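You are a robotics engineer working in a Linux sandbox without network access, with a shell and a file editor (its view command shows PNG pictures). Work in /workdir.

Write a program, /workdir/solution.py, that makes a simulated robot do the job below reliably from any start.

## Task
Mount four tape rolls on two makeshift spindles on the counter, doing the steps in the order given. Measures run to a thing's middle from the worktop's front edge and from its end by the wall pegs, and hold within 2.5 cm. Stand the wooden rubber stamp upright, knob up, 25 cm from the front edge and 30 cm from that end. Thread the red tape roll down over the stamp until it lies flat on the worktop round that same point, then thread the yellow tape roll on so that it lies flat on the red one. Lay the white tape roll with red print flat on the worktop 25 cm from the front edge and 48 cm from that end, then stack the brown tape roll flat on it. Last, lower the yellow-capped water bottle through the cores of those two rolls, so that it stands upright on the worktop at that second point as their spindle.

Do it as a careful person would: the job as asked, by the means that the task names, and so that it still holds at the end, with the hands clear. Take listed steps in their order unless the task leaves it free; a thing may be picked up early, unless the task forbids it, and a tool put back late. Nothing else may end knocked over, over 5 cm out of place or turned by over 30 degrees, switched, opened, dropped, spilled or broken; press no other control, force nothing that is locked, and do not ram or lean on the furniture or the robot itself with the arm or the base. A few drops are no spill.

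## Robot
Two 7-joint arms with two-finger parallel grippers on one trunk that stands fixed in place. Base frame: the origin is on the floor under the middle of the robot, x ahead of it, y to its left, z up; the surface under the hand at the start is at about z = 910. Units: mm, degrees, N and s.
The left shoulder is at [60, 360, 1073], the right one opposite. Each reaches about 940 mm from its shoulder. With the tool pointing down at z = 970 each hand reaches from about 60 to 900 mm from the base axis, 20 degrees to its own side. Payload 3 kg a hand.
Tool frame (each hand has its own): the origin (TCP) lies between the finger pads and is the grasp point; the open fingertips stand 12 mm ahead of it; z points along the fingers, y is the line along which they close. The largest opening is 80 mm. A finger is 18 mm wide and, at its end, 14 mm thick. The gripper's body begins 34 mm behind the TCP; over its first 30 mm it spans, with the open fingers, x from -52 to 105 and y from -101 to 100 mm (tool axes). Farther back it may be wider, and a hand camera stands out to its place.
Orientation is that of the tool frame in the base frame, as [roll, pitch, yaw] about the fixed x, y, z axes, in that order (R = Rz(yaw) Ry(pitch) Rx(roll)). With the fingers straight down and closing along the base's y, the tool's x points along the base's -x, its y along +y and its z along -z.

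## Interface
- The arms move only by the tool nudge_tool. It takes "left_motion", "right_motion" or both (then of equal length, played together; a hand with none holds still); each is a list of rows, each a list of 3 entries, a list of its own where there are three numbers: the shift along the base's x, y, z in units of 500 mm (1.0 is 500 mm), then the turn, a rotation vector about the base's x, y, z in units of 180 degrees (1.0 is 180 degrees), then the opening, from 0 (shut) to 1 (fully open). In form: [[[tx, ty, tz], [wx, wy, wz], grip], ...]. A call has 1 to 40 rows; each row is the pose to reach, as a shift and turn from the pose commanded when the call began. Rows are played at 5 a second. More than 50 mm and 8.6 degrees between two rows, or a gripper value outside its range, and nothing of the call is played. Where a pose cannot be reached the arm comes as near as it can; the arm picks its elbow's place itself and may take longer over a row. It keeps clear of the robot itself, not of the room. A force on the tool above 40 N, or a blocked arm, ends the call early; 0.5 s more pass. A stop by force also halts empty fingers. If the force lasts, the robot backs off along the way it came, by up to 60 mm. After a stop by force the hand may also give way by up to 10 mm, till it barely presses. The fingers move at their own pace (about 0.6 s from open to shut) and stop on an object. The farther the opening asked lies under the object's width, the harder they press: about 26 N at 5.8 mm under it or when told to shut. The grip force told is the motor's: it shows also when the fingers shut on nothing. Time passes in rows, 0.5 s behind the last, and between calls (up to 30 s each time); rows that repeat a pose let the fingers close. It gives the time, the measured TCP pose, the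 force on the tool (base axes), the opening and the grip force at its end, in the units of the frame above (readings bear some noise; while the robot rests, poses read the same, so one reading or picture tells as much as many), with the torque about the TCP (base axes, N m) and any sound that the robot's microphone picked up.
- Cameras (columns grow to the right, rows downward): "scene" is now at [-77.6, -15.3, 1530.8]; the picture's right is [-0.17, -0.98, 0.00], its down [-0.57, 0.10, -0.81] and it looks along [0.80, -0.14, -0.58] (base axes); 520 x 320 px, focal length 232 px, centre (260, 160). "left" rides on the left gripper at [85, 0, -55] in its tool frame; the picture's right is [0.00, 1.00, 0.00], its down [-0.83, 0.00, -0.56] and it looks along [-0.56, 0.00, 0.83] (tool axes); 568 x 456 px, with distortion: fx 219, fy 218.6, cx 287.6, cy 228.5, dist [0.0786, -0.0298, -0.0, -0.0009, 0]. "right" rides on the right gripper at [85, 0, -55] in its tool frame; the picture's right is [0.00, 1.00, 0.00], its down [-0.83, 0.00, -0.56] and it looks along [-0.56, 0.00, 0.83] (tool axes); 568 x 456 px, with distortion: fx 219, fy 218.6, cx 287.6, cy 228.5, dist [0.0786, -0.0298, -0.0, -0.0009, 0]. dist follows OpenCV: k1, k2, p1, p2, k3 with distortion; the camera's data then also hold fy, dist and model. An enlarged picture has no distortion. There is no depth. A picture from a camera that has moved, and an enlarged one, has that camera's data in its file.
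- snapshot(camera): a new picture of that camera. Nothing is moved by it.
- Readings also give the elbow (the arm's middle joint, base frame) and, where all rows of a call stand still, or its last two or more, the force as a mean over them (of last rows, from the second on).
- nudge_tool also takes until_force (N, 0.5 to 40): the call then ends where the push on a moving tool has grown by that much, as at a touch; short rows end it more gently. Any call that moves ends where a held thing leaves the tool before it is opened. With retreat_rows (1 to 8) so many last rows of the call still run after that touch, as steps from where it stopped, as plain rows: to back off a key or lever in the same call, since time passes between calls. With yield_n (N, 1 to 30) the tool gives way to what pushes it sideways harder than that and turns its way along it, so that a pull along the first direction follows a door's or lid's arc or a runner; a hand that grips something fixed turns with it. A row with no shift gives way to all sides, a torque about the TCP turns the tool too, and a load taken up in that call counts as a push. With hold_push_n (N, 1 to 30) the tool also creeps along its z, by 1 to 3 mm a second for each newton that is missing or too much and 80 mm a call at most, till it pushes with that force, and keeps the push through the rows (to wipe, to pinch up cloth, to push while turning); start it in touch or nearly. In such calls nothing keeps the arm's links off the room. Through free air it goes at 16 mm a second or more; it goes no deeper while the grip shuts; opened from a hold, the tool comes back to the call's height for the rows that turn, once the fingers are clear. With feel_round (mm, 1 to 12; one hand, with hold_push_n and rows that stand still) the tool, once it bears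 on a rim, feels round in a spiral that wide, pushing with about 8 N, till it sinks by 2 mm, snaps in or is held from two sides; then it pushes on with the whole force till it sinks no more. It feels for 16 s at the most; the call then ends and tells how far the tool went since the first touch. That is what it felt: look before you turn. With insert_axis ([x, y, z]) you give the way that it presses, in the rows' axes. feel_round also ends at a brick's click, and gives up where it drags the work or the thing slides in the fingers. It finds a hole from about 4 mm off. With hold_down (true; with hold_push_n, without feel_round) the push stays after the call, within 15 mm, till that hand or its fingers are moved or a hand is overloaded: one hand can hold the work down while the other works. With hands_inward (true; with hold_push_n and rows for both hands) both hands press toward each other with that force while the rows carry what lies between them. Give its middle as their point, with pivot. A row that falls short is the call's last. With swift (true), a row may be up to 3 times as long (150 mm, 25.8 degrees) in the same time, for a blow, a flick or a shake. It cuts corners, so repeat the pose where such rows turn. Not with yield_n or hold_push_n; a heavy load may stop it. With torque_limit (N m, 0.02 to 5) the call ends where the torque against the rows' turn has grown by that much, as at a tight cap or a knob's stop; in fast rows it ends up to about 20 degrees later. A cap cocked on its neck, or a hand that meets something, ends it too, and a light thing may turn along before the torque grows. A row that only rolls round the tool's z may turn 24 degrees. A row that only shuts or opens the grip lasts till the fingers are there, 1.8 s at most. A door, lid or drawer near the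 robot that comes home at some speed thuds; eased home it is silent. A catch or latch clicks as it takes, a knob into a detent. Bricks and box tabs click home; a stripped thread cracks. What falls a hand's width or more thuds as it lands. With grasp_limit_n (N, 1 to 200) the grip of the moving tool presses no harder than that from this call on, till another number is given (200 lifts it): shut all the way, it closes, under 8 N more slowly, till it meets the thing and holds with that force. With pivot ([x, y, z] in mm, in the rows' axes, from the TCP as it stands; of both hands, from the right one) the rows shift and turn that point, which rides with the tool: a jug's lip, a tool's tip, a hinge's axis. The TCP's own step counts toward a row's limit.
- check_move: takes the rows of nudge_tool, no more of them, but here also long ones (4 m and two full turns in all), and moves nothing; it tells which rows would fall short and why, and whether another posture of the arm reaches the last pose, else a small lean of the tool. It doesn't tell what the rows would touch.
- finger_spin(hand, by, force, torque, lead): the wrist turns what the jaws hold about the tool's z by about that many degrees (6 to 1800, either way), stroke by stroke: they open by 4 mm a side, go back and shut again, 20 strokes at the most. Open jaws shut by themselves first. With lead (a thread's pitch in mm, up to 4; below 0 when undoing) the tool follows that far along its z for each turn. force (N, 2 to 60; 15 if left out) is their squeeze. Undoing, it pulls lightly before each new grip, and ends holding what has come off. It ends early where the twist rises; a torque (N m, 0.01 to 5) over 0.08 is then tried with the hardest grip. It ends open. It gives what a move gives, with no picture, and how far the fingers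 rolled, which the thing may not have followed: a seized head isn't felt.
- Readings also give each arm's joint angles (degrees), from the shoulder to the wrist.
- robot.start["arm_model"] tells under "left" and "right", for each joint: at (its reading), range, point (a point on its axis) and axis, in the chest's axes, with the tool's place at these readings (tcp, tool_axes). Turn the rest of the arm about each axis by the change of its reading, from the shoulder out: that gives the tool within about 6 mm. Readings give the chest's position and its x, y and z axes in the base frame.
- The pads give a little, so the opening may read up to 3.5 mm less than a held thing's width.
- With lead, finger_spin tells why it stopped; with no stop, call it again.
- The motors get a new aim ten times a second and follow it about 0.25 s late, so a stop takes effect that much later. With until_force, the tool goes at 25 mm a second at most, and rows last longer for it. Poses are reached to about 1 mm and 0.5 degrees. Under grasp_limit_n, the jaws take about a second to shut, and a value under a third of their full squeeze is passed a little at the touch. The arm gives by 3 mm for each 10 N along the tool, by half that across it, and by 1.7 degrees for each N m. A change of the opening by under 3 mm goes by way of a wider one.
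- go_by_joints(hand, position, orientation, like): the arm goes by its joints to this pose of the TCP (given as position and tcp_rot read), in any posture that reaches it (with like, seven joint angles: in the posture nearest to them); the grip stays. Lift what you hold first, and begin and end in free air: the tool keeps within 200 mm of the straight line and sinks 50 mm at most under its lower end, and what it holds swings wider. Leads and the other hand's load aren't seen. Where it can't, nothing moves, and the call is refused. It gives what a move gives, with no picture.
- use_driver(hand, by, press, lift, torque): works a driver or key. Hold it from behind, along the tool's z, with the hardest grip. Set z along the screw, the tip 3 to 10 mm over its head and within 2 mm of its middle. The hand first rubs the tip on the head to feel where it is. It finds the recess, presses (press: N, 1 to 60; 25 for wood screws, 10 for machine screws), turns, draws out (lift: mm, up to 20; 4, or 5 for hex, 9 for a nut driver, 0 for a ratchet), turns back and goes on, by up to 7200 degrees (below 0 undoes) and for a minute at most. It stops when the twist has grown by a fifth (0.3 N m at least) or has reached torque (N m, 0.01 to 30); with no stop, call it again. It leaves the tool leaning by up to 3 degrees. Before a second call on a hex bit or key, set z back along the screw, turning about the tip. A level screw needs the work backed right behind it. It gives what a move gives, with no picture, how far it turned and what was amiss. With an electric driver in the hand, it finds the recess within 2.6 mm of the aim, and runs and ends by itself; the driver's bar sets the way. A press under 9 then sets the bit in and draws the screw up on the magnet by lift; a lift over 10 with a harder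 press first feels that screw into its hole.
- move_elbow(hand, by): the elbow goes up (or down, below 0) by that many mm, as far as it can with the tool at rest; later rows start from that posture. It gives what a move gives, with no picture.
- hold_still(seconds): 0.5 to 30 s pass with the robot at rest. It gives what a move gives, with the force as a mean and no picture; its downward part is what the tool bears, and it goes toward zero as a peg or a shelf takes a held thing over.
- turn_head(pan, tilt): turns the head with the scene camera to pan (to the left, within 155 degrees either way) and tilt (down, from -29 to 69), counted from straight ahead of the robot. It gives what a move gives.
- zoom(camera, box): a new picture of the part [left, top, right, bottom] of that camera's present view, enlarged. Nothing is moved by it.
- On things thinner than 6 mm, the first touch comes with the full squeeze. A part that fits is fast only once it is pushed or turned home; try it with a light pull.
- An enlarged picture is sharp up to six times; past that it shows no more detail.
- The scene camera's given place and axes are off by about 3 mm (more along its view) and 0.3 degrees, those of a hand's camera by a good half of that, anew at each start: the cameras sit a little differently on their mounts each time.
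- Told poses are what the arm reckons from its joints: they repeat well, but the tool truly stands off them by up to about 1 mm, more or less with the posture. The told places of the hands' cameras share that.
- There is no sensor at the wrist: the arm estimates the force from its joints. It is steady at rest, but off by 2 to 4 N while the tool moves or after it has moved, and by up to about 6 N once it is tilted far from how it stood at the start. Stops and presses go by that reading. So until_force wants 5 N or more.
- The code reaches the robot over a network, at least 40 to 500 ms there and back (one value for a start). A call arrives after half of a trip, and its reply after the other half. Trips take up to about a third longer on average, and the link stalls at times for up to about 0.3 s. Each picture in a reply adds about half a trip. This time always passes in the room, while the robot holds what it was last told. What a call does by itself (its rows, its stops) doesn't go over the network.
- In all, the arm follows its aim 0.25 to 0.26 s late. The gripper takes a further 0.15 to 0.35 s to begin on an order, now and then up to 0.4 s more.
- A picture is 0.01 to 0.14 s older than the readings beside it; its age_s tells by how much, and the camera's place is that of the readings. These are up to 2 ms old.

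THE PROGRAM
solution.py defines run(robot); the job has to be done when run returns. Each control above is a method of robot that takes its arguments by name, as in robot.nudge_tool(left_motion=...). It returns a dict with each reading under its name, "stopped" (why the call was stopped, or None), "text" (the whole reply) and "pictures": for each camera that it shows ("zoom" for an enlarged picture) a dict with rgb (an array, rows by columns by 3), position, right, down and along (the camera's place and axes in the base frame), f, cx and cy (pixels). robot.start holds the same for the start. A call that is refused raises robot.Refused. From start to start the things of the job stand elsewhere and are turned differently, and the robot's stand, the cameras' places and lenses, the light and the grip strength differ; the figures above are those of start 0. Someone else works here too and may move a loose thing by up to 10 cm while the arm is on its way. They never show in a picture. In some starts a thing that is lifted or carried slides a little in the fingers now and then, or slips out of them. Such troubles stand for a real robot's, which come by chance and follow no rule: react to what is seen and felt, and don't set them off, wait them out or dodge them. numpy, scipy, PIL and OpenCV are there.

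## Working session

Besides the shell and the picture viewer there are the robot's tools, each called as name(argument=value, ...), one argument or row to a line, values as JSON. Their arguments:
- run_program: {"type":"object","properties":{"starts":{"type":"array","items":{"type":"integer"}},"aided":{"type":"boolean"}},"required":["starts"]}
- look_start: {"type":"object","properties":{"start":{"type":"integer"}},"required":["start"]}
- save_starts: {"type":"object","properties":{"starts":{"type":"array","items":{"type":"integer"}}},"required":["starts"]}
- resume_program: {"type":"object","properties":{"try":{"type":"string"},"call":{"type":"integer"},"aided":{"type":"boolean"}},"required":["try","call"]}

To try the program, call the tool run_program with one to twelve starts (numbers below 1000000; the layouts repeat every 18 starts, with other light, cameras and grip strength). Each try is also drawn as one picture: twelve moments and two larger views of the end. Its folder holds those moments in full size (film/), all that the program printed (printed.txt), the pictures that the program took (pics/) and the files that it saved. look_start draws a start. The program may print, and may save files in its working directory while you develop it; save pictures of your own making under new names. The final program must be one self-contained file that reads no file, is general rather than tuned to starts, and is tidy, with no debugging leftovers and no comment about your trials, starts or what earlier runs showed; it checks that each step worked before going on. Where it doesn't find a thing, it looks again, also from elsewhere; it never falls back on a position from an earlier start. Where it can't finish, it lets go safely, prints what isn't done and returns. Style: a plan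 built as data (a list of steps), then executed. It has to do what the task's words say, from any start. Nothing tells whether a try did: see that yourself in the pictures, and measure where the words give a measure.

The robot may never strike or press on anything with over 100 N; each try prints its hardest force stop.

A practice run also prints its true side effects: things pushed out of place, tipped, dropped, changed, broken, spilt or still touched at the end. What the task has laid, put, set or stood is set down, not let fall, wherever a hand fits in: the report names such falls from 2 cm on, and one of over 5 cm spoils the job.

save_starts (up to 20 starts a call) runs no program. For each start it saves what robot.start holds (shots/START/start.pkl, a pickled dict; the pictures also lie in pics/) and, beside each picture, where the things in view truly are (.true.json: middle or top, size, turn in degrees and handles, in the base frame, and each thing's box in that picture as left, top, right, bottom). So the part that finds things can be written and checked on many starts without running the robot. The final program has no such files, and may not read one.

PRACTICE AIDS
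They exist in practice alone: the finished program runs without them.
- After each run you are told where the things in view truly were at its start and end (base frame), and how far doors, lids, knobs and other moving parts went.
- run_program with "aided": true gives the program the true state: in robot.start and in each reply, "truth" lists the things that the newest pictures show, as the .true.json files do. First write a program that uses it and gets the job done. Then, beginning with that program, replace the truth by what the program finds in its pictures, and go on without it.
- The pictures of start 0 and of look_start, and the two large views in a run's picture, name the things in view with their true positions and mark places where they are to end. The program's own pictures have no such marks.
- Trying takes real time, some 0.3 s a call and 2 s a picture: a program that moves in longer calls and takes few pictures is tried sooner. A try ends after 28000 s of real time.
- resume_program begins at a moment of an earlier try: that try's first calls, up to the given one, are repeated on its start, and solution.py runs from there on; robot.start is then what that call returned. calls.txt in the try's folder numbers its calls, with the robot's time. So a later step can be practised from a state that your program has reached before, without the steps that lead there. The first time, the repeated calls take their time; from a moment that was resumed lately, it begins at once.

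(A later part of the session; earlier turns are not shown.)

```bash
cd /workdir && ls -la . src && cat src/p0_base.py
```

```text
.:
total 76
drwxr-xr-x  7 agent agent 4096 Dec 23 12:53 .
drwxr-xr-x 22 root  root  4096 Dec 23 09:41 ..
-rw-r--r--  1 agent agent  766 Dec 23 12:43 data.py
-rw-r--r--  1 agent agent 1089 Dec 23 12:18 ev.py
-rw-r--r--  1 agent agent 1550 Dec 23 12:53 lib.py
-rw-r--r--  1 agent agent  633 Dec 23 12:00 mont.py
-rw-r--r--  1 agent agent 1105 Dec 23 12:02 ortho.py
drwxr-xr-x  2 agent agent 4096 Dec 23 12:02 pics
drwxr-xr-x 23 agent agent 4096 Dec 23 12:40 runs
drwxr-xr-x 40 agent agent 4096 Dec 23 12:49 shots
-rw-r--r--  1 agent agent 1383 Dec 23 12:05 side.py
-rw-r--r--  1 agent agent 8692 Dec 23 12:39 solution.py
drwxr-xr-x  2 agent agent 4096 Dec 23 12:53 src
drwxr-xr-x  3 agent agent 4096 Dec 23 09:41 start0
-rw-r--r--  1 agent agent  398 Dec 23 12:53 t_cal.py
-rw-r--r--  1 agent agent  553 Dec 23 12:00 tab.py

src:
total 40
drwxr-xr-x 2 agent agent  4096 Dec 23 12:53 .
drwxr-xr-x 7 agent agent  4096 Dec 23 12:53 ..
-rw-r--r-- 1 agent agent  8653 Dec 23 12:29 aided.py
-rw-r--r-- 1 agent agent  7130 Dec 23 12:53 p0_base.py
-rw-r--r-- 1 agent agent 12226 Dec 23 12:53 p1_vision.py
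"""Mount four tape rolls on two makeshift spindles: a rubber stamp and a water bottle.

Lengths are in mm and angles in degrees. A pose is a 4 x 4 matrix in the robot's base frame;
a thing's own frame has its origin in the middle of its foot and its z along its axis.
"""
from dataclasses import dataclass
from itertools import product

import cv2
import numpy as np
from scipy import ndimage
from scipy.spatial.transform import Rotation

# ------------------------------------------------------------------------------------ the plan


@dataclass(frozen=True)
class Step:
    words: str
    thing: str
    spot: tuple        # from the worktop's front edge, and from its end by the wall pegs
    height: float = 0  # of the thing's foot over the worktop
    centre_on: str = None


FIRST_SPOT, SECOND_SPOT = (250, 300), (250, 480)
PLAN = [
    Step("stand the rubber stamp upright on the first point", "stamp", FIRST_SPOT),
    Step("thread the red roll down over the stamp", "red", FIRST_SPOT, 0, "stamp"),
    Step("thread the yellow roll on to the red one", "yellow", FIRST_SPOT, 50, "red"),
    Step("lay the white roll on the second point", "white", SECOND_SPOT),
    Step("stack the brown roll on the white one", "brown", SECOND_SPOT, 50, "white"),
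    Step("lower the bottle through both cores", "bottle", SECOND_SPOT, 0, "brown"),
]

# ------------------------------------------------------------------------------------ geometry

WORKTOP_Z = 910.0
UP = np.array([0.0, 0.0, 1.0])


def pose_of(position=(0, 0, 0), rotation=None):
    pose = np.eye(4)
    pose[:3, 3] = position
    if rotation is not None:
        pose[:3, :3] = rotation
    return pose


def turn(axes, *angles):
    """Rotation matrix of turns about the named axes, each about the axes turned so far."""
    return Rotation.from_euler(axes, list(angles), degrees=True).as_matrix().reshape(3, 3)


def pointing(yaw, lean=0.0):
    """Tool orientation: fingers down, then leant away from the camera's side, then turned."""
    return turn("ZY", yaw, 180 - lean)


def place(pose, points):
    return points @ pose[:3, :3].T + pose[:3, 3]


def shifted(pose, shift):
    return pose_of(pose[:3, 3] + shift, pose[:3, :3])


def inverse(pose):
    return pose_of(-pose[:3, :3].T @ pose[:3, 3], pose[:3, :3].T)


def unit(vectors):
    return vectors / (np.linalg.norm(vectors, axis=-1, keepdims=True) + 1e-12)


def tilt_of(pose):
    return np.degrees(np.arccos(np.clip(pose[2, 2], -1, 1)))


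def level(pose):
    """The least rotation that stands the pose's z upright."""
    axis = np.cross(pose[:3, 2], UP)
    return Rotation.from_rotvec(unit(axis) * np.radians(tilt_of(pose))).as_matrix()


def apart(a, b):
    """Distance in plan between two poses."""
    return np.linalg.norm(a[:2, 3] - b[:2, 3])


def ring(radius, z, count=64):
    angles = np.linspace(0, 2 * np.pi, count, endpoint=False)
    return np.c_[radius * np.cos(angles), radius * np.sin(angles), np.full(count, float(z))]


def lathe(profile, count=64):
    return np.vstack([ring(radius, z, count) for radius, z in profile])


def rounded_block(half_x, half_y, bottom, top, radius):
    ball = lathe([(radius * np.cos(a), radius * np.sin(a)) for a in np.radians([-90, -45, 0, 45, 90])], 8)
    middles = product((radius - half_x, half_x - radius), (radius - half_y, half_y - radius),
                      (bottom + radius, top - radius))
    return np.vstack([ball + middle for middle in middles])


def skin(profile, spacing=7.0):
    """Points all over a turned surface."""
    rings = []
    for start, end in zip(profile, profile[1:]):
        for radius, z in np.linspace(start, end, int(np.hypot(*np.subtract(end, start)) / spacing) + 2):
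            rings.append(ring(radius, z, int(2 * np.pi * radius / spacing) + 1))
    return np.unique(np.vstack(rings).round(1), axis=0)


# ---------------------------------------------------------------------------------- the things

LIGHT = np.array([1, 1, 1]) / 3
RED, YELLOW, ORANGE, GREEN = np.array([[1, -.5, -.5], [.5, .5, -1], [1, 0, -1], [-.8, 1, -.2]])
CORE_RADIUS, TAPE_RADIUS, ROLL_RADIUS, ROLL_HEIGHT = 38.0, 40.5, 50.3, 50.0


@dataclass(frozen=True, eq=False)
class Shape:
    kind: str
    hue: tuple      # range of hue, and least saturation, of its telling colour
    tint: np.ndarray  # weights of red, green and blue that set it off from grey
    tinted: list    # convex parts of that colour
    bulk: list      # convex parts that hide what lies behind it
    points: np.ndarray
    height: float
    radius: float


def roll_shape(hue, tint):
    drum = [lathe([(ROLL_RADIUS, 0), (ROLL_RADIUS, ROLL_HEIGHT)])]
    points = skin([(CORE_RADIUS, 0), (ROLL_RADIUS, 0), (ROLL_RADIUS, ROLL_HEIGHT), (CORE_RADIUS, ROLL_HEIGHT)], 9)
    return Shape("roll", hue, tint, drum, drum, points, ROLL_HEIGHT, ROLL_RADIUS)


def stamp_shape():
    neck = [(8.8, 17), (7.2, 35)]
    knob = [(7.2, 35), (15.5, 57), (15.8, 61), (15.2, 66), (12.5, 71.5), (0, 78)]
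    parts = [rounded_block(31, 16, 3, 17.5, 2.5), lathe(neck, 24), lathe(knob, 40)]
    block = np.array(list(product(np.linspace(-31, 31, 7), (-16, 0, 16), (0, 17))))
    return Shape("stamp", (42, 72, .35), ORANGE, parts, parts, np.vstack([block, skin(neck + knob[1:], 5)]), 78, 35)


def bottle_shape():
    body = [(28, 0), (32, 6), (32, 132), (13, 190)]
    cap = [(15.6, 195), (15.6, 214), (14.5, 215.3)]
    return Shape("bottle", (70, 100, .6), YELLOW, [lathe(cap, 40)], [lathe(body, 24), lathe(cap, 24)],
                 skin(body + cap, 9), 215, 32)


SHAPES = {
    "red": roll_shape((-25, 22, .45), RED),
    "yellow": roll_shape((70, 100, .45), YELLOW),
    "brown": roll_shape((40, 72, .4), ORANGE),
    "white": roll_shape((-25, 22, .45), LIGHT),
    "stamp": stamp_shape(),
    "bottle": bottle_shape(),
}
LABEL_RADIUS, LABEL_FOOT, LABEL_TOP = 32.2, 57.0, 105.0

# ------------------------------------------------------------------------------------ the hand

# Boxes in the tool frame, each as its ranges of x, y and z.
HAND_BODY = np.array([
    [(-23, 23), (-104, 104), (-122, -34)],   # slab that carries the fingers
    [(-53, -23), (-18, 18), (-82, -42)],     # box on its back
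    [(75, 112), (-16, 16), (-82, -46)],      # camera
    [(23, 80), (-8, 8), (-97, -62)],         # camera's bracket
    [(-46, 46), (-46, 46), (-260, -100)],    # wrist
    [(-30, 30), (0, 92), (-152, -108)],      # grip on the wrist
], float)
FINGER_SLICES = [(0, 14.5, -7, 12), (5, 18, -13, -7), (8, 22, -20, -13), (10, 26, -34, -20)]


def finger_boxes(opening):
    return np.array([[(-9.5, 9.5), sorted((side * (opening / 2 + inner), side * (opening / 2 + outer))), (top, tip)]
                     for side in (1, -1) for inner, outer, top, tip in FINGER_SLICES])


def box_corners(box):
    return np.array(list(product(*box)), float)


def box_distance(boxes, points):
    """Signed distance from the nearest box to the nearest point."""
    if not len(points):
        return np.inf
    over = np.abs(points[:, None] - boxes.mean(2)) - np.ptp(boxes, axis=2) / 2
    return (np.linalg.norm(np.maximum(over, 0), axis=2) + np.minimum(over.max(2), 0)).min()
```

```bash
cd /workdir && cat src/p1_vision.py && cat lib.py t_cal.py data.py
```

```text
# ------------------------------------------------------------------------------------ pictures


class View:
    """A picture, white-balanced, with its camera's place and what is known to stand in the way."""

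    def __init__(self, picture, white=1.0, shift=(0, 0, 0)):
        self.rgb = (picture["rgb"] / np.asarray(white)).astype(np.float32)
        self.axes = unit(np.array([picture[key] for key in ("right", "down", "along")], float))
        self.position = np.asarray(picture["position"], float) + shift
        self.focal = np.array([picture["f"], picture.get("fy") or picture["f"]], float)
        self.centre = np.array([picture["cx"], picture["cy"]], float) - 0.5
        self.dist = np.zeros(5) if picture.get("dist") is None else np.asarray(picture["dist"], float)
        self.size = np.array(self.rgb.shape[1::-1])
        self.blind = []

    def flat(self, points):
        """Points as seen through an ideal lens of focal length 1, and their depths."""
        local = (points - self.position) @ self.axes.T
        depth = np.maximum(local[..., 2], 1.0)
        return local[..., :2] / depth[..., None], depth

    def pixels(self, flat):
        x, y = np.moveaxis(np.clip(flat, -1.8, 1.8), -1, 0)
        k1, k2, p1, p2, k3 = self.dist
        r2 = np.minimum(x * x + y * y, 3.0)
        gain = 1 + r2 * (k1 + r2 * (k2 + r2 * k3))
        bent = np.stack([x * gain + 2 * p1 * x * y + p2 * (r2 + 2 * x * x),
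                         y * gain + p1 * (r2 + 2 * y * y) + 2 * p2 * x * y], -1)
        return bent * self.focal + self.centre

    def project(self, points):
        return self.pixels(self.flat(points)[0])

    def ray(self, pixel):
        flat = (np.asarray(pixel) - self.centre) / self.focal
        for _ in range(8):
            flat = flat + (pixel - self.pixels(flat)) / self.focal
        return unit(np.r_[flat, 1] @ self.axes)

    def at_height(self, pixel, z):
        ray = self.ray(pixel)
        return self.position + ray * (z - self.position[2]) / min(ray[2], -0.02)

    def sample(self, pixels, image=None):
        pixels = pixels.astype(np.float32)
        return cv2.remap(self.rgb if image is None else image, pixels[..., 0], pixels[..., 1], cv2.INTER_LINEAR,
                         borderMode=cv2.BORDER_REPLICATE)

    def hull(self, points):
        """Outline of a convex part: its corners in the ideal picture, and their indices."""
        flat = self.flat(points)[0]
        order = cv2.convexHull(flat.astype(np.float32), returnPoints=False)[:, 0]
        return flat[order], order

    def shows(self, points, blind=()):
        """Which of the points lie in the picture and are not hidden."""
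        flat, depth = self.flat(points)
        pixels = self.pixels(flat)
        seen = (depth > 20) & (pixels > 3).all(-1) & (pixels < self.size - 4).all(-1)
        for corners in [*self.blind, *blind]:
            seen &= ~within(corners, flat, 3 / self.focal[0])
        return seen

    def colour_mask(self, hue):
        logs = np.log(cv2.GaussianBlur(self.rgb, (0, 0), 0.8) + 0.04)
        return has_hue(logs, hue)


def has_hue(logs, hue):
    warm, yellow = logs[..., 0] - logs[..., 1], logs[..., 1] - logs[..., 2]
    angle = (np.degrees(np.arctan2(yellow, warm)) - hue[0]) % 360
    return (angle < hue[1] - hue[0]) & (np.hypot(warm, yellow) > hue[2])


def outward(corners):
    sides = np.roll(corners, -1, 0) - corners
    return unit(np.c_[sides[:, 1], -sides[:, 0]])


def within(corners, flat, margin):
    normals = outward(corners)
    return (flat @ normals.T - (corners * normals).sum(1) < margin).all(-1)


def white_point(picture):
    """The colour of mid grey in a picture of a mostly grey room."""
    pixels = picture["rgb"].reshape(-1, 3).astype(float)
    pixels = pixels[(pixels.min(1) > 50) & (pixels.max(1) < 245)]
    cast = np.median(pixels / pixels.mean(1, keepdims=True), axis=0)
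    return cast * np.median(pixels.mean(1))


def hand_outlines(view, tool, opening):
    """What a hand hides from its own camera."""
    boxes = [*finger_boxes(opening), [(-23, 23), (-104, 104), (-60, -34)]]
    return [view.hull(place(tool, box_corners(box)))[0] for box in boxes]


# ------------------------------------------------------------------- fitting outlines to edges


def silhouette(view, pose, parts, tint, spacing=3.0):
    """Edge points (place in the thing, outward normal in the picture, tint) round convex parts."""
    hulls = [view.hull(place(pose, part)) for part in parts]
    rows = []
    for part, (corners, order) in zip(parts, hulls):
        loop = part[np.r_[order, order[0]]]
        run = np.r_[0, np.cumsum(np.linalg.norm(np.diff(loop, axis=0), axis=1) + 1e-6)]
        marks = np.arange(spacing / 2, run[-1], spacing)
        points = np.stack([np.interp(marks, run, column) for column in loop.T], 1)
        normals = outward(corners)[np.searchsorted(run, marks) - 1]
        flat = view.flat(place(pose, points))[0]
        free = np.ones(len(points), bool)
        for other, _ in hulls:
            if other is not corners:
                free &= ~within(other, flat, 1.5 / view.focal[0])
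        rows.append(np.c_[points, normals, np.tile(tint, (len(points), 1))][free])
    return np.vstack(rows)


def line_edge(view, pose, points, along, across, tint):
    """Edge points of a line on a surface; the tint falls in the direction `across`."""
    here, ahead, aside = (view.flat(place(pose, points + step))[0] for step in (0, along, across))
    normals = unit((ahead - here) @ [[0, -1], [1, 0]])
    normals *= np.sign(((aside - here) * normals).sum(1, keepdims=True))
    return np.c_[points, normals, np.tile(tint, (len(points), 1))]


def edges_of(name, view, pose):
    """The edges that a thing at this pose shows to the camera."""
    shape, eye = SHAPES[name], place(inverse(pose), view.position)
    radial = ring(1, 0, 72)
    along = np.cross(UP, radial)
    rows = [silhouette(view, pose, shape.tinted, shape.tint, 4.0 if shape.kind == "roll" else 2.5)]
    if shape.kind == "roll" and not -5 < eye[2] < ROLL_HEIGHT + 5:
        face = UP * ROLL_HEIGHT * (eye[2] > 0)
        rows.append(line_edge(view, pose, CORE_RADIUS * radial + face, along, -radial, LIGHT))
        if name != "white":
            rows.append(line_edge(view, pose, TAPE_RADIUS * radial + face, along, radial, LIGHT - shape.tint / 2))
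    if shape.kind == "bottle":
        for z in (LABEL_FOOT, LABEL_TOP):
            points = LABEL_RADIUS * radial + z * UP
            facing = (unit(eye - points) * radial).sum(1) > 0.1
            rows.append(line_edge(view, pose, points, along, -UP, GREEN)[facing])
    return np.vstack(rows)


def seek_edges(view, pixels, normals, tints, reach):
    """Offset along each normal, within `reach` pixels, of the best fall in tint, and its contrast."""
    half = int(min(2 * reach.max(), 24)) + 1
    step = np.maximum(reach / half, 0.5)
    offsets = np.arange(-half - 5, half + 6) * step[:, None]
    tangents = normals @ [[0, -1], [1, 0]]
    line = pixels[:, None] + offsets[..., None] * normals[:, None]
    colours = sum(view.sample(line + side * tangents[:, None]) for side in (-1.2, 0, 1.2)) / 3
    value = np.einsum("nkc,nc->nk", colours, tints)
    fall = -ndimage.gaussian_filter1d(value, 1.6, axis=1, order=1, mode="nearest") * 4
    fall /= colours.mean((1, 2))[:, None] + 0.15
    peak = (fall >= np.roll(fall, 1, 1)) & (fall > np.roll(fall, -1, 1)) & (np.abs(offsets) <= reach[:, None])
    merit = np.where(peak, np.minimum(fall, 0.25 + fall / 10) * (1 - 0.6 * (offsets / reach[:, None]) ** 2), -1)
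    rows, best = np.arange(len(pixels)), merit[:, 1:-1].argmax(1) + 1
    before, top, after = (fall[rows, best + k] for k in (-1, 0, 1))
    between = np.clip((before - after) / (2 * np.minimum(before - 2 * top + after, -1e-9)), -0.5, 0.5)
    return offsets[rows, best] + between * step, np.where(peak[rows, best], top, 0)


@dataclass
class Fit:
    pose: np.ndarray
    support: float  # share of the edges in view that were found where they should be
    seen: float     # share of the thing's edges that were in view


LOOSE = (30, 30, 30, 20, 20, 20)     # how far a fit may shift along and turn about x, y and z
STANDING = (30, 30, .2, .05, .05, 20)


def fit_outline(outline, views, pose, middle, slack=STANDING, reaches=(8, 5, 3, 2, 1.5, 1.2)):
    """Move a pose until the edges outline(view, pose) lie on the pictures' edges.

    `views` pairs each view with further outlines that hide parts of it.
    """
    moved, support, seen = np.zeros(6), 0.0, 0.0
    prior = np.diag(1 / np.square(slack, dtype=float))
    for reach in reaches:
        pivot = place(pose, middle)
        slopes, misses, contrasts, grains, total = [], [], [], [], 0
        for view, blind in views:
            edges = outline(view, pose)
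            total += len(edges)
            edges = edges[view.shows(place(pose, edges[:, :3]), blind)]
            if not len(edges):
                continue
            points, normals = place(pose, edges[:, :3]), edges[:, 3:5]
            flat, depth = view.flat(points)
            pixels = view.pixels(flat)
            tangents = view.pixels(flat + 1e-3 * normals @ [[0, -1], [1, 0]]) - pixels
            normals = unit(tangents @ [[0, 1], [-1, 0]])
            push = np.stack([((view.project(points + axis * 0.1) - pixels) * normals).sum(1) * 10
                             for axis in np.eye(3)], 1)
            scale = np.linalg.norm(push, axis=1)
            offset, contrast = seek_edges(view, pixels, normals, edges[:, 5:], np.maximum(reach * scale, 2.0))
            push /= scale[:, None]
            slopes.append(np.c_[push, np.radians(np.cross(points - pivot, push))])
            misses.append(offset / scale)
            contrasts.append(contrast)
            grains.append(np.maximum(0.7 / scale, 0.45))
        if sum(map(len, misses)) < 12:
            return Fit(pose, 0.0, 0.0)
        slope, miss, contrast, grain = map(np.concatenate, (slopes, misses, contrasts, grains))
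        trust = np.clip((contrast - 0.02) / 0.08, 0, 1) / grain ** 2
        change = np.zeros(6)
        for width in np.geomspace(reach, reach / 4, 5):
            weight = trust / (1 + ((miss - slope @ change) / np.maximum(width, grain)) ** 2) ** 2
            change = np.linalg.solve(slope.T * weight @ slope + prior, slope.T * weight @ miss - prior @ moved)
        moved += change
        rotation = Rotation.from_rotvec(change[3:], degrees=True).as_matrix()
        pose = pose_of(pivot + change[:3] - rotation @ pivot, rotation) @ pose
        support = np.mean((np.abs(miss - slope @ change) < 1.8 * grain) & (contrast > 0.04))
        seen = len(miss) / total
    return Fit(pose, support, seen)


def hidden_by(view, name, pose, others):
    """Outlines of the other things that stand before this one."""
    def distance(thing, at):
        return np.linalg.norm(place(at, UP * min(SHAPES[thing].height, 60) / 2) - view.position)

    return [view.hull(place(at, part))[0] for other, at in others.items()
            if other != name and distance(other, at) < distance(name, pose) for part in SHAPES[other].bulk]


def fit_thing(name, views, pose, others=None, **options):
    views = [(view, hidden_by(view, name, pose, others or {})) for view in views]
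    return fit_outline(lambda view, at: edges_of(name, view, at), views, pose, UP * SHAPES[name].height / 2, **options)


PAD_BACK, PAD_TOP = 10.3, -6.0


def camera_offset(view, tool, opening):
    """How far a hand's camera sits off its told place, in tool axes, judged by the black pads."""
    def pad_edges(view, pose):
        rows = []
        for side in (1, -1):
            y = side * (opening / 2 + PAD_BACK)
            upright, inward = np.linspace((9, y, PAD_TOP + 2), (9, y, 7), 14), np.array([0, -side, 0])
            rows.append(line_edge(view, pose, upright, UP, inward, LIGHT))
            across = np.linspace((7, y, PAD_TOP), (-6, y, PAD_TOP), 14)
            rows.append(line_edge(view, pose, across, np.array([1, 0, 0]), UP, LIGHT))
        return np.vstack(rows)

    fit = fit_outline(pad_edges, [(view, [])], tool, np.zeros(3), (5, 5, 5, .01, .01, .01), (6, 4, 2, 1, 1))
    return -place(inverse(tool), fit.pose[:3, 3]), fit.support


import glob,pickle,json,numpy as np,cv2
exec(''.join(open(f).read() for f in sorted(glob.glob('/workdir/src/p[0-9]_*.py'))),globals())
def tool_of(r,h): return pose_of(r[h+'_position'],Rotation.from_euler('xyz',r[h+'_tcp_rot'],degrees=True).as_matrix())
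def start(s): return pickle.load(open(f'/workdir/shots/{s}/start.pkl','rb'))
def truth(s):
    T={}
    for c in('scene','left','right'):
        th=json.load(open(f'/workdir/shots/{s}/pics/000_{c}.true.json'))['things']
        r=[t for t in th if t['name']=='tape roll']
        if len(r)==4:
            for n,t in zip(['red','yellow','white','brown'],r): T[n]=pose_of(t['centre'][:2]+[910])
        for t in th:
            if t['name']=='rubber stamp': T['stamp']=pose_of(t['centre'][:2]+[910],turn('Z',t['yaw']))
            if t['name']=='water bottle' and t['centre'][2]<1100: T['bottle']=pose_of(t['centre'][:2]+[910])
            if 'worktop' in t['name']: T['corner']=np.array([t['top'][0]-308,t['top'][1]+1100])
    return T
def draw(view,items,sc=2,crop=None):
    im=np.clip(view.rgb*140,0,255).astype(np.uint8)[:,:,::-1]; im=cv2.resize(im,None,fx=sc,fy=sc,interpolation=cv2.INTER_CUBIC); U=[]
    for n,p in items:
        e=edges_of(n,view,p); P=place(p,e[:,:3]); ok=view.shows(P); uv=(view.project(P)+.5)*sc-.5; U.append(uv)
        for u,o in zip(uv,ok): cv2.circle(im,(int(round(u[0])),int(round(u[1]))),1,(0,255,0) if o else (255,0,0),-1)
    if crop:
        U=np.vstack(U); c=(U.max(0)+U.min(0))/2; im=cv2.getRectSubPix(im,crop,tuple(map(float,c.round()+.5)))
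    return im
from lib import *
O=[]
for s in range(38):
    st=start(s)
    for h in('left','right'):
        p=st['pictures'][h]; v=View(p,white_point(p)); T=tool_of(st,h)
        o,q=camera_offset(v,T,st[h+'_width']); O.append([*o,q,*place(inverse(T),v.position)])
O=np.array(O); np.set_printoptions(precision=2,suppress=True)
for i in(0,1): print(O[i::2].mean(0),O[i::2].std(0),O[i::2,3].min())
print(O[:8])
import glob,re,json,numpy as np,cv2
def load(f):
    p=json.load(open(f[:-4]+'.json'))
    p={k:(np.array(v,float) if isinstance(v,list) else v) for k,v in p.items()}
    p['rgb']=cv2.imread(f)[:,:,::-1].copy(); return p
def looks(d):
    fs=[f for f in sorted(glob.glob(d+'/pics/*.png')) if not f.split('/')[-1].startswith('000') and 'scene' not in f]
    L=[]
    for l in open(d+'/log.txt'):
        m=re.match(r'\s+(\w+) (\w+) \[(.*?)\] yaw (\S+) tilt (\S+) \| tcp \[(.*?)\] in tool \[(.*?)\] w (\S+)',l)
        if m: L.append(dict(tag=m[1],name=m[2],c=np.array(m[3].split(','),float),yaw=float(m[4]),tilt=float(m[5]),tcp=np.array(m[6].split(),float),w=float(m[8])))
    for l,f in zip(L,fs): l['f']=f; l['hand']='left' if 'left' in f else 'right'
    return L
```

```bash
cd /workdir && cat src/aided.py
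```

```text
import numpy as np, pickle
from scipy.spatial.transform import Rotation as Rot
TOP=910.
LOG=open('log.txt','w')
def print(*a): LOG.write(' '.join(str(x) for x in a)+'\n'); LOG.flush()
class Lost(Exception): pass
def ori(yaw,tilt=0.): return Rot.from_euler('ZY',[yaw,-tilt],degrees=True)*Rot.from_euler('y',180,degrees=True)
SH={'left':np.array([60,360,1073.]),'right':np.array([60,-360,1073.])}
def box(x0,x1,y0,y1,z0,z1,s=12):
    return np.stack(np.meshgrid(*[np.linspace(a,b,int(abs(b-a)/s)+2) for a,b in((x0,x1),(y0,y1),(z0,z1))]),-1).reshape(-1,3)
HAND=np.vstack([box(-23,23,-104,104,-34,-122),box(-53,-23,-18,18,-42,-82),box(75,112,-16,16,-46,-82),box(23,80,-8,8,-62,-97),box(-46,46,-46,46,-100,-250,20),box(-30,30,0,92,-108,-152,20)])
def fingers(w): return np.vstack([box(-9,9,s*w/2,s*(w/2+15),12,-7,8) for s in(1,-1)]+[box(-10,10,s*(w/2+8),s*(w/2+26),-15,-34,10) for s in (1,-1)])
def clearance(P,obs):
    c=200.
    for xy,r,top in obs:
        dr=np.linalg.norm(P[:,:2]-xy[:2],axis=1)-r; dz=P[:,2]-top
        d=np.where((dr<0)&(dz<0),np.maximum(dr,dz),np.hypot(np.maximum(dr,0),np.maximum(dz,0)))
        c=min(c,d.min())
    return c
def reach(h,p,R):
    M=R.as_matrix(); z=M[:,2]; v=p-207*z-SH[h]; u=v-(v@z)*z; u/=np.linalg.norm(u)
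    q7=np.degrees(np.arctan2(-u@M[:,1],-u@M[:,0]))*(1 if h=='left' else -1)
    if q7>130: q7-=360
    return 713-np.linalg.norm(v-88*u),q7
class B:
    def __init__(s,robot):
        s.r=robot; s.st=robot.start; s.g={'left':1,'right':1}; s.T={}; s.n=0
        tr=robot.start['truth']; rolls=[t for t in tr if t['name']=='tape roll']
        for n,t in zip(['red','yellow','white','brown'],rolls): s.T[n]=t
        s.upd(robot.start)
        w=[t for t in tr if 'worktop' in t['name']][0]['top']
        s.A=np.array([w[0]-58,w[1]+800,TOP]); s.Bp=s.A-[0,180,0]
    def upd(s,r):
        for t in r.get('truth',[]):
            n={'rubber stamp':'stamp','water bottle':'bottle'}.get(t['name'])
            if t['name']=='tape roll':
                n=min(['red','yellow','white','brown'],key=lambda k:np.linalg.norm(np.array(s.T[k]['centre'])-t['centre'])*(1 if k!=getattr(s,'cur',0) else 0.2))
            if n and t['centre'][2]<1300 and t['centre'][0]<1000: s.T[n]=t
    def look(s,h,tag):
        r=s.r.snapshot(camera=h); s.upd(r); t=s.T[s.cur]; p,R=s.pose(h)
        print('  ',tag,s.cur,t['centre'],'yaw',t['yaw'],'tilt',t['tilt'],'| tcp',p,'in tool',R.inv().apply(np.array(t['centre'])-p).round(1),'w',s.st[h+'_width'],'F',s.st[h+'_wrist_force'],'t',s.st['time'])
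    def look2(s): s.upd(s.r.snapshot(camera='scene')); print('     now',s.T[s.cur])
    def pose(s,h): return np.array(s.st[h+'_position']),Rot.from_euler('xyz',s.st[h+'_tcp_rot'],degrees=True)
    def mv(s,h,p=None,R=None,g=None,v=30,**k):
        p0,R0=s.pose(h); p=p0 if p is None else np.array(p,float); R=R0 if R is None else R
        if g is not None: s.g[h]=g/80
        d=p-p0; w=(R*R0.inv()).as_rotvec(degrees=True)
        n=int(max(np.linalg.norm(d)/v,np.linalg.norm(w)/5.4))+2
        if n>40: n=40
        f=(1-np.cos(np.pi*np.arange(1,n+1)/n))/2
        rows=[[list(d*a/500),list(w*a/180),s.g[h]] for a in f]
        s.st=s.r.nudge_tool(**{h+'_motion':rows},**k)
        ex=[l for l in s.st['text'].split('\n') if not l.startswith(('time','left','right','chest','head'))]
        e=s.pose(h)[0]-p
        if s.st['stopped'] or ex or np.linalg.norm(e)>2: print('     STOP',str(s.st['stopped'])[:75],[x for x in ex if not x.startswith('stopped')],'err',e.round(1),'F',s.st[h+'_wrist_force'])
        if s.g[h]==0 and s.st[h+'_width']<3: s.st=s.r.hold_still(seconds=2); s.look(h,'LOST'); s.look2(); raise Lost(h)
    def c(s,n): return np.array(s.T[n]['centre'])
    def obs(s,skip):
        o=[]
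        for n in s.T:
            if n in skip: continue
            c=s.c(n)
            o+= [(c,35,TOP+18),(c,16,TOP+78)] if n=='stamp' else [(c,32,TOP+145),(c,25,TOP+170),(c,18,TOP+216)] if n=='bottle' else [(c,51,c[2]+25)]
        return o
    def best(s,h,cands,w,skip,up):
        out=[]
        for p,R,cost,tag in cands:
            m,q=reach(h,p+[0,0,up],R); m=min(m,reach(h,p,R)[0])
            if m<3 or not -195<q<105: continue
            cl=clearance(p+R.apply(np.vstack([HAND,fingers(w)])),s.obs(skip))
            out.append((cost+max(0,25-m)+3*max(0,25-cl)+abs(q+20)/30,p,R,tag,m,q,cl))
        b=min(out,key=lambda o:o[0]); print('   plan',h,b[3],'reach %.0f q7 %.0f clear %.0f'%b[4:]); return b
    def turnto(s,h,p,R):
        p0,R0=s.pose(h); q0=reach(h,p0,R0)[1]; q1=reach(h,p,R)[1]
        if abs(q1-q0)>120:
            y0=R0.as_euler('ZYX',degrees=True)[0]+180
            s.mv(h,(p+p0)/2,ori(y0+(q1-q0)/2*(1 if h=='left' else -1)))
        s.mv(h,p,R)
    def park(s,h):
        p,R=s.pose(h); s.mv(h,[p[0]-20,p[1],max(p[2],1130)])
        s.turnto(h,np.array([520,300 if h=='left' else -380,1180.]),ori(0))
    def roll(s,h,n,goal,lvl,thread):
        s.cur=n; GZ=48 if n=='red' else 36
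        def cands(c,z,sides): return [(np.r_[c[:2],z]-43.7*sd*ori(y).apply([0,1,0]),ori(y),0,(y,sd)) for y in range(-180,180,10) for sd in sides]
        for i in range(4):
            c=s.c(n); _,p,R,(y,sd),*_=s.best(h,cands(c,TOP+GZ,(1,-1)),34,[n],40)
            if i==0: s.turnto(h,np.r_[p[:2]-[30,0],1130],R)
            s.mv(h,np.r_[p[:2],TOP+83],R,34); s.look(h,'above')
            if np.linalg.norm(s.c(n)-c)<2: break
            s.mv(h,s.pose(h)[0]+[-20,0,100])
        s.mv(h,p,R,v=10,until_force=8); s.look(h,'down')
        s.mv(h,g=0); s.mv(h); s.look(h,'shut')
        s.mv(h,p+[0,0,20]); s.look(h,'lifted')
        zc=TOP+GZ+(95 if n!='white' else 65)
        tgt=s.c(thread) if thread else goal
        _,q,Q,_,*_=s.best(h,cands(tgt,TOP+GZ+50*lvl,(sd,)),22,[n,thread,'stamp'],95-50*lvl)
        s.mv(h,np.r_[p[:2]-[25,0],zc]); s.look(h,'high')
        s.turnto(h,np.r_[q[:2]-[10,0],zc],Q); s.look(h,'over')
        p1,R1=s.pose(h); off=s.c(n)-p1
        tgt=s.c(thread) if thread else goal
        q=np.r_[tgt[:2]-off[:2],TOP+50*lvl+25-off[2]]
        s.mv(h,q+[0,0,90 if n=='red' else 40 if n=='yellow' else 15],Q); s.look(h,'pre')
        s.mv(h,q+[0,0,10],Q,v=10,until_force=7); s.look(h,'low')
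        out=-sd*Q.apply([0,1,0])
        if n=='red': q=q+3*out; s.mv(h,q+[0,0,10],Q)
        s.mv(h,q+[0,0,-8],Q,v=3,until_force=6); s.look(h,'set'); print('      stamp',s.T['stamp']['centre'],s.T['stamp']['tilt'])
        p1=s.pose(h)[0]
        s.mv(h,p1+2*out,g=20); s.mv(h); s.look(h,'open'); print('      stamp',s.T['stamp']['centre'],s.T['stamp']['tilt'])
        s.mv(h,p1+2*out+[0,0,50],v=15); s.look(h,'off'); print('      stamp',s.T['stamp']['centre'],s.T['stamp']['tilt'])
        s.mv(h,np.r_[p1[:2]-[40,0],1130])
    def peg(s,h,n,goal,gz,w,tilts,up):
        s.cur=n
        def cands(c,ts): return [(np.r_[c[:2],TOP+gz],ori(y,t),0.2*abs(abs(t)-abs(tilts[0])),(y,t)) for y in range(-180,180,10) for t in ts]
        for i in range(4):
            c=s.c(n); _,p,R,(y,t),*_=s.best(h,cands(c,tilts),w,[n],20)
            zt=R.apply([0,0,1])
            if i==0: s.turnto(h,np.r_[(p-90*zt)[:2],max(1130,p[2]+60)],R)
            s.mv(h,p-45*zt,R,w); s.look(h,'above')
            if np.linalg.norm(s.c(n)-c)<2: break
            s.mv(h,s.pose(h)[0]-60*zt+[0,0,40])
        s.mv(h,p,R,v=10,until_force=8); s.look(h,'down')
        s.mv(h,g=0); s.mv(h); s.look(h,'shut')
        s.mv(h,p+[0,0,20]); s.look(h,'lifted')
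        tgt=s.c('brown') if n=='bottle' else goal
        _,q,Q,_,*_=s.best(h,cands(tgt,[t]),w,[n],up)
        s.mv(h,p+[-20,0,up]); s.look(h,'high')
        s.turnto(h,q+[0,0,up],Q); s.look(h,'over')
        p1,R1=s.pose(h); off=s.c(n)-p1
        q=np.r_[tgt[:2]-off[:2],TOP+(39 if n=='stamp' else 106.5)-off[2]]
        s.mv(h,q+[0,0,up],Q); s.look(h,'pre')
        s.mv(h,q+[0,0,8],Q,v=10,until_force=7); s.look(h,'low')
        s.mv(h,q+[0,0,-8],Q,v=3,until_force=6); s.look(h,'set')
        s.mv(h,g=w); s.mv(h); s.look(h,'open')
        s.mv(h,s.pose(h)[0]-50*Q.apply([0,0,1])); s.look(h,'off')
def run(robot):
    b=B(robot)
    h='left' if b.c('stamp')[1]>-40 else 'right'
    def go(f,*a):
        for i in range(3):
            try: return f(*a)
            except Lost:
                b.mv(a[0],b.pose(a[0])[0]+[-30,0,80],g=60); b.look(a[0],'after')
                if b.T[b.cur]['tilt']>10: print('TIPPED'); return
    go(b.peg,h,'stamp',b.A,50,60,(10,),70); b.park(h)
    if h=='left': b.park('right')
    go(b.roll,'left','red',b.A,0,'stamp'); go(b.roll,'left','yellow',b.A,1,'red'); b.park('left')
    go(b.roll,'right','white',b.Bp,0,None); go(b.roll,'right','brown',b.Bp,1,'white')
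    go(b.peg,'right','bottle',b.Bp,203,70,(55,),115); b.park('right')
```

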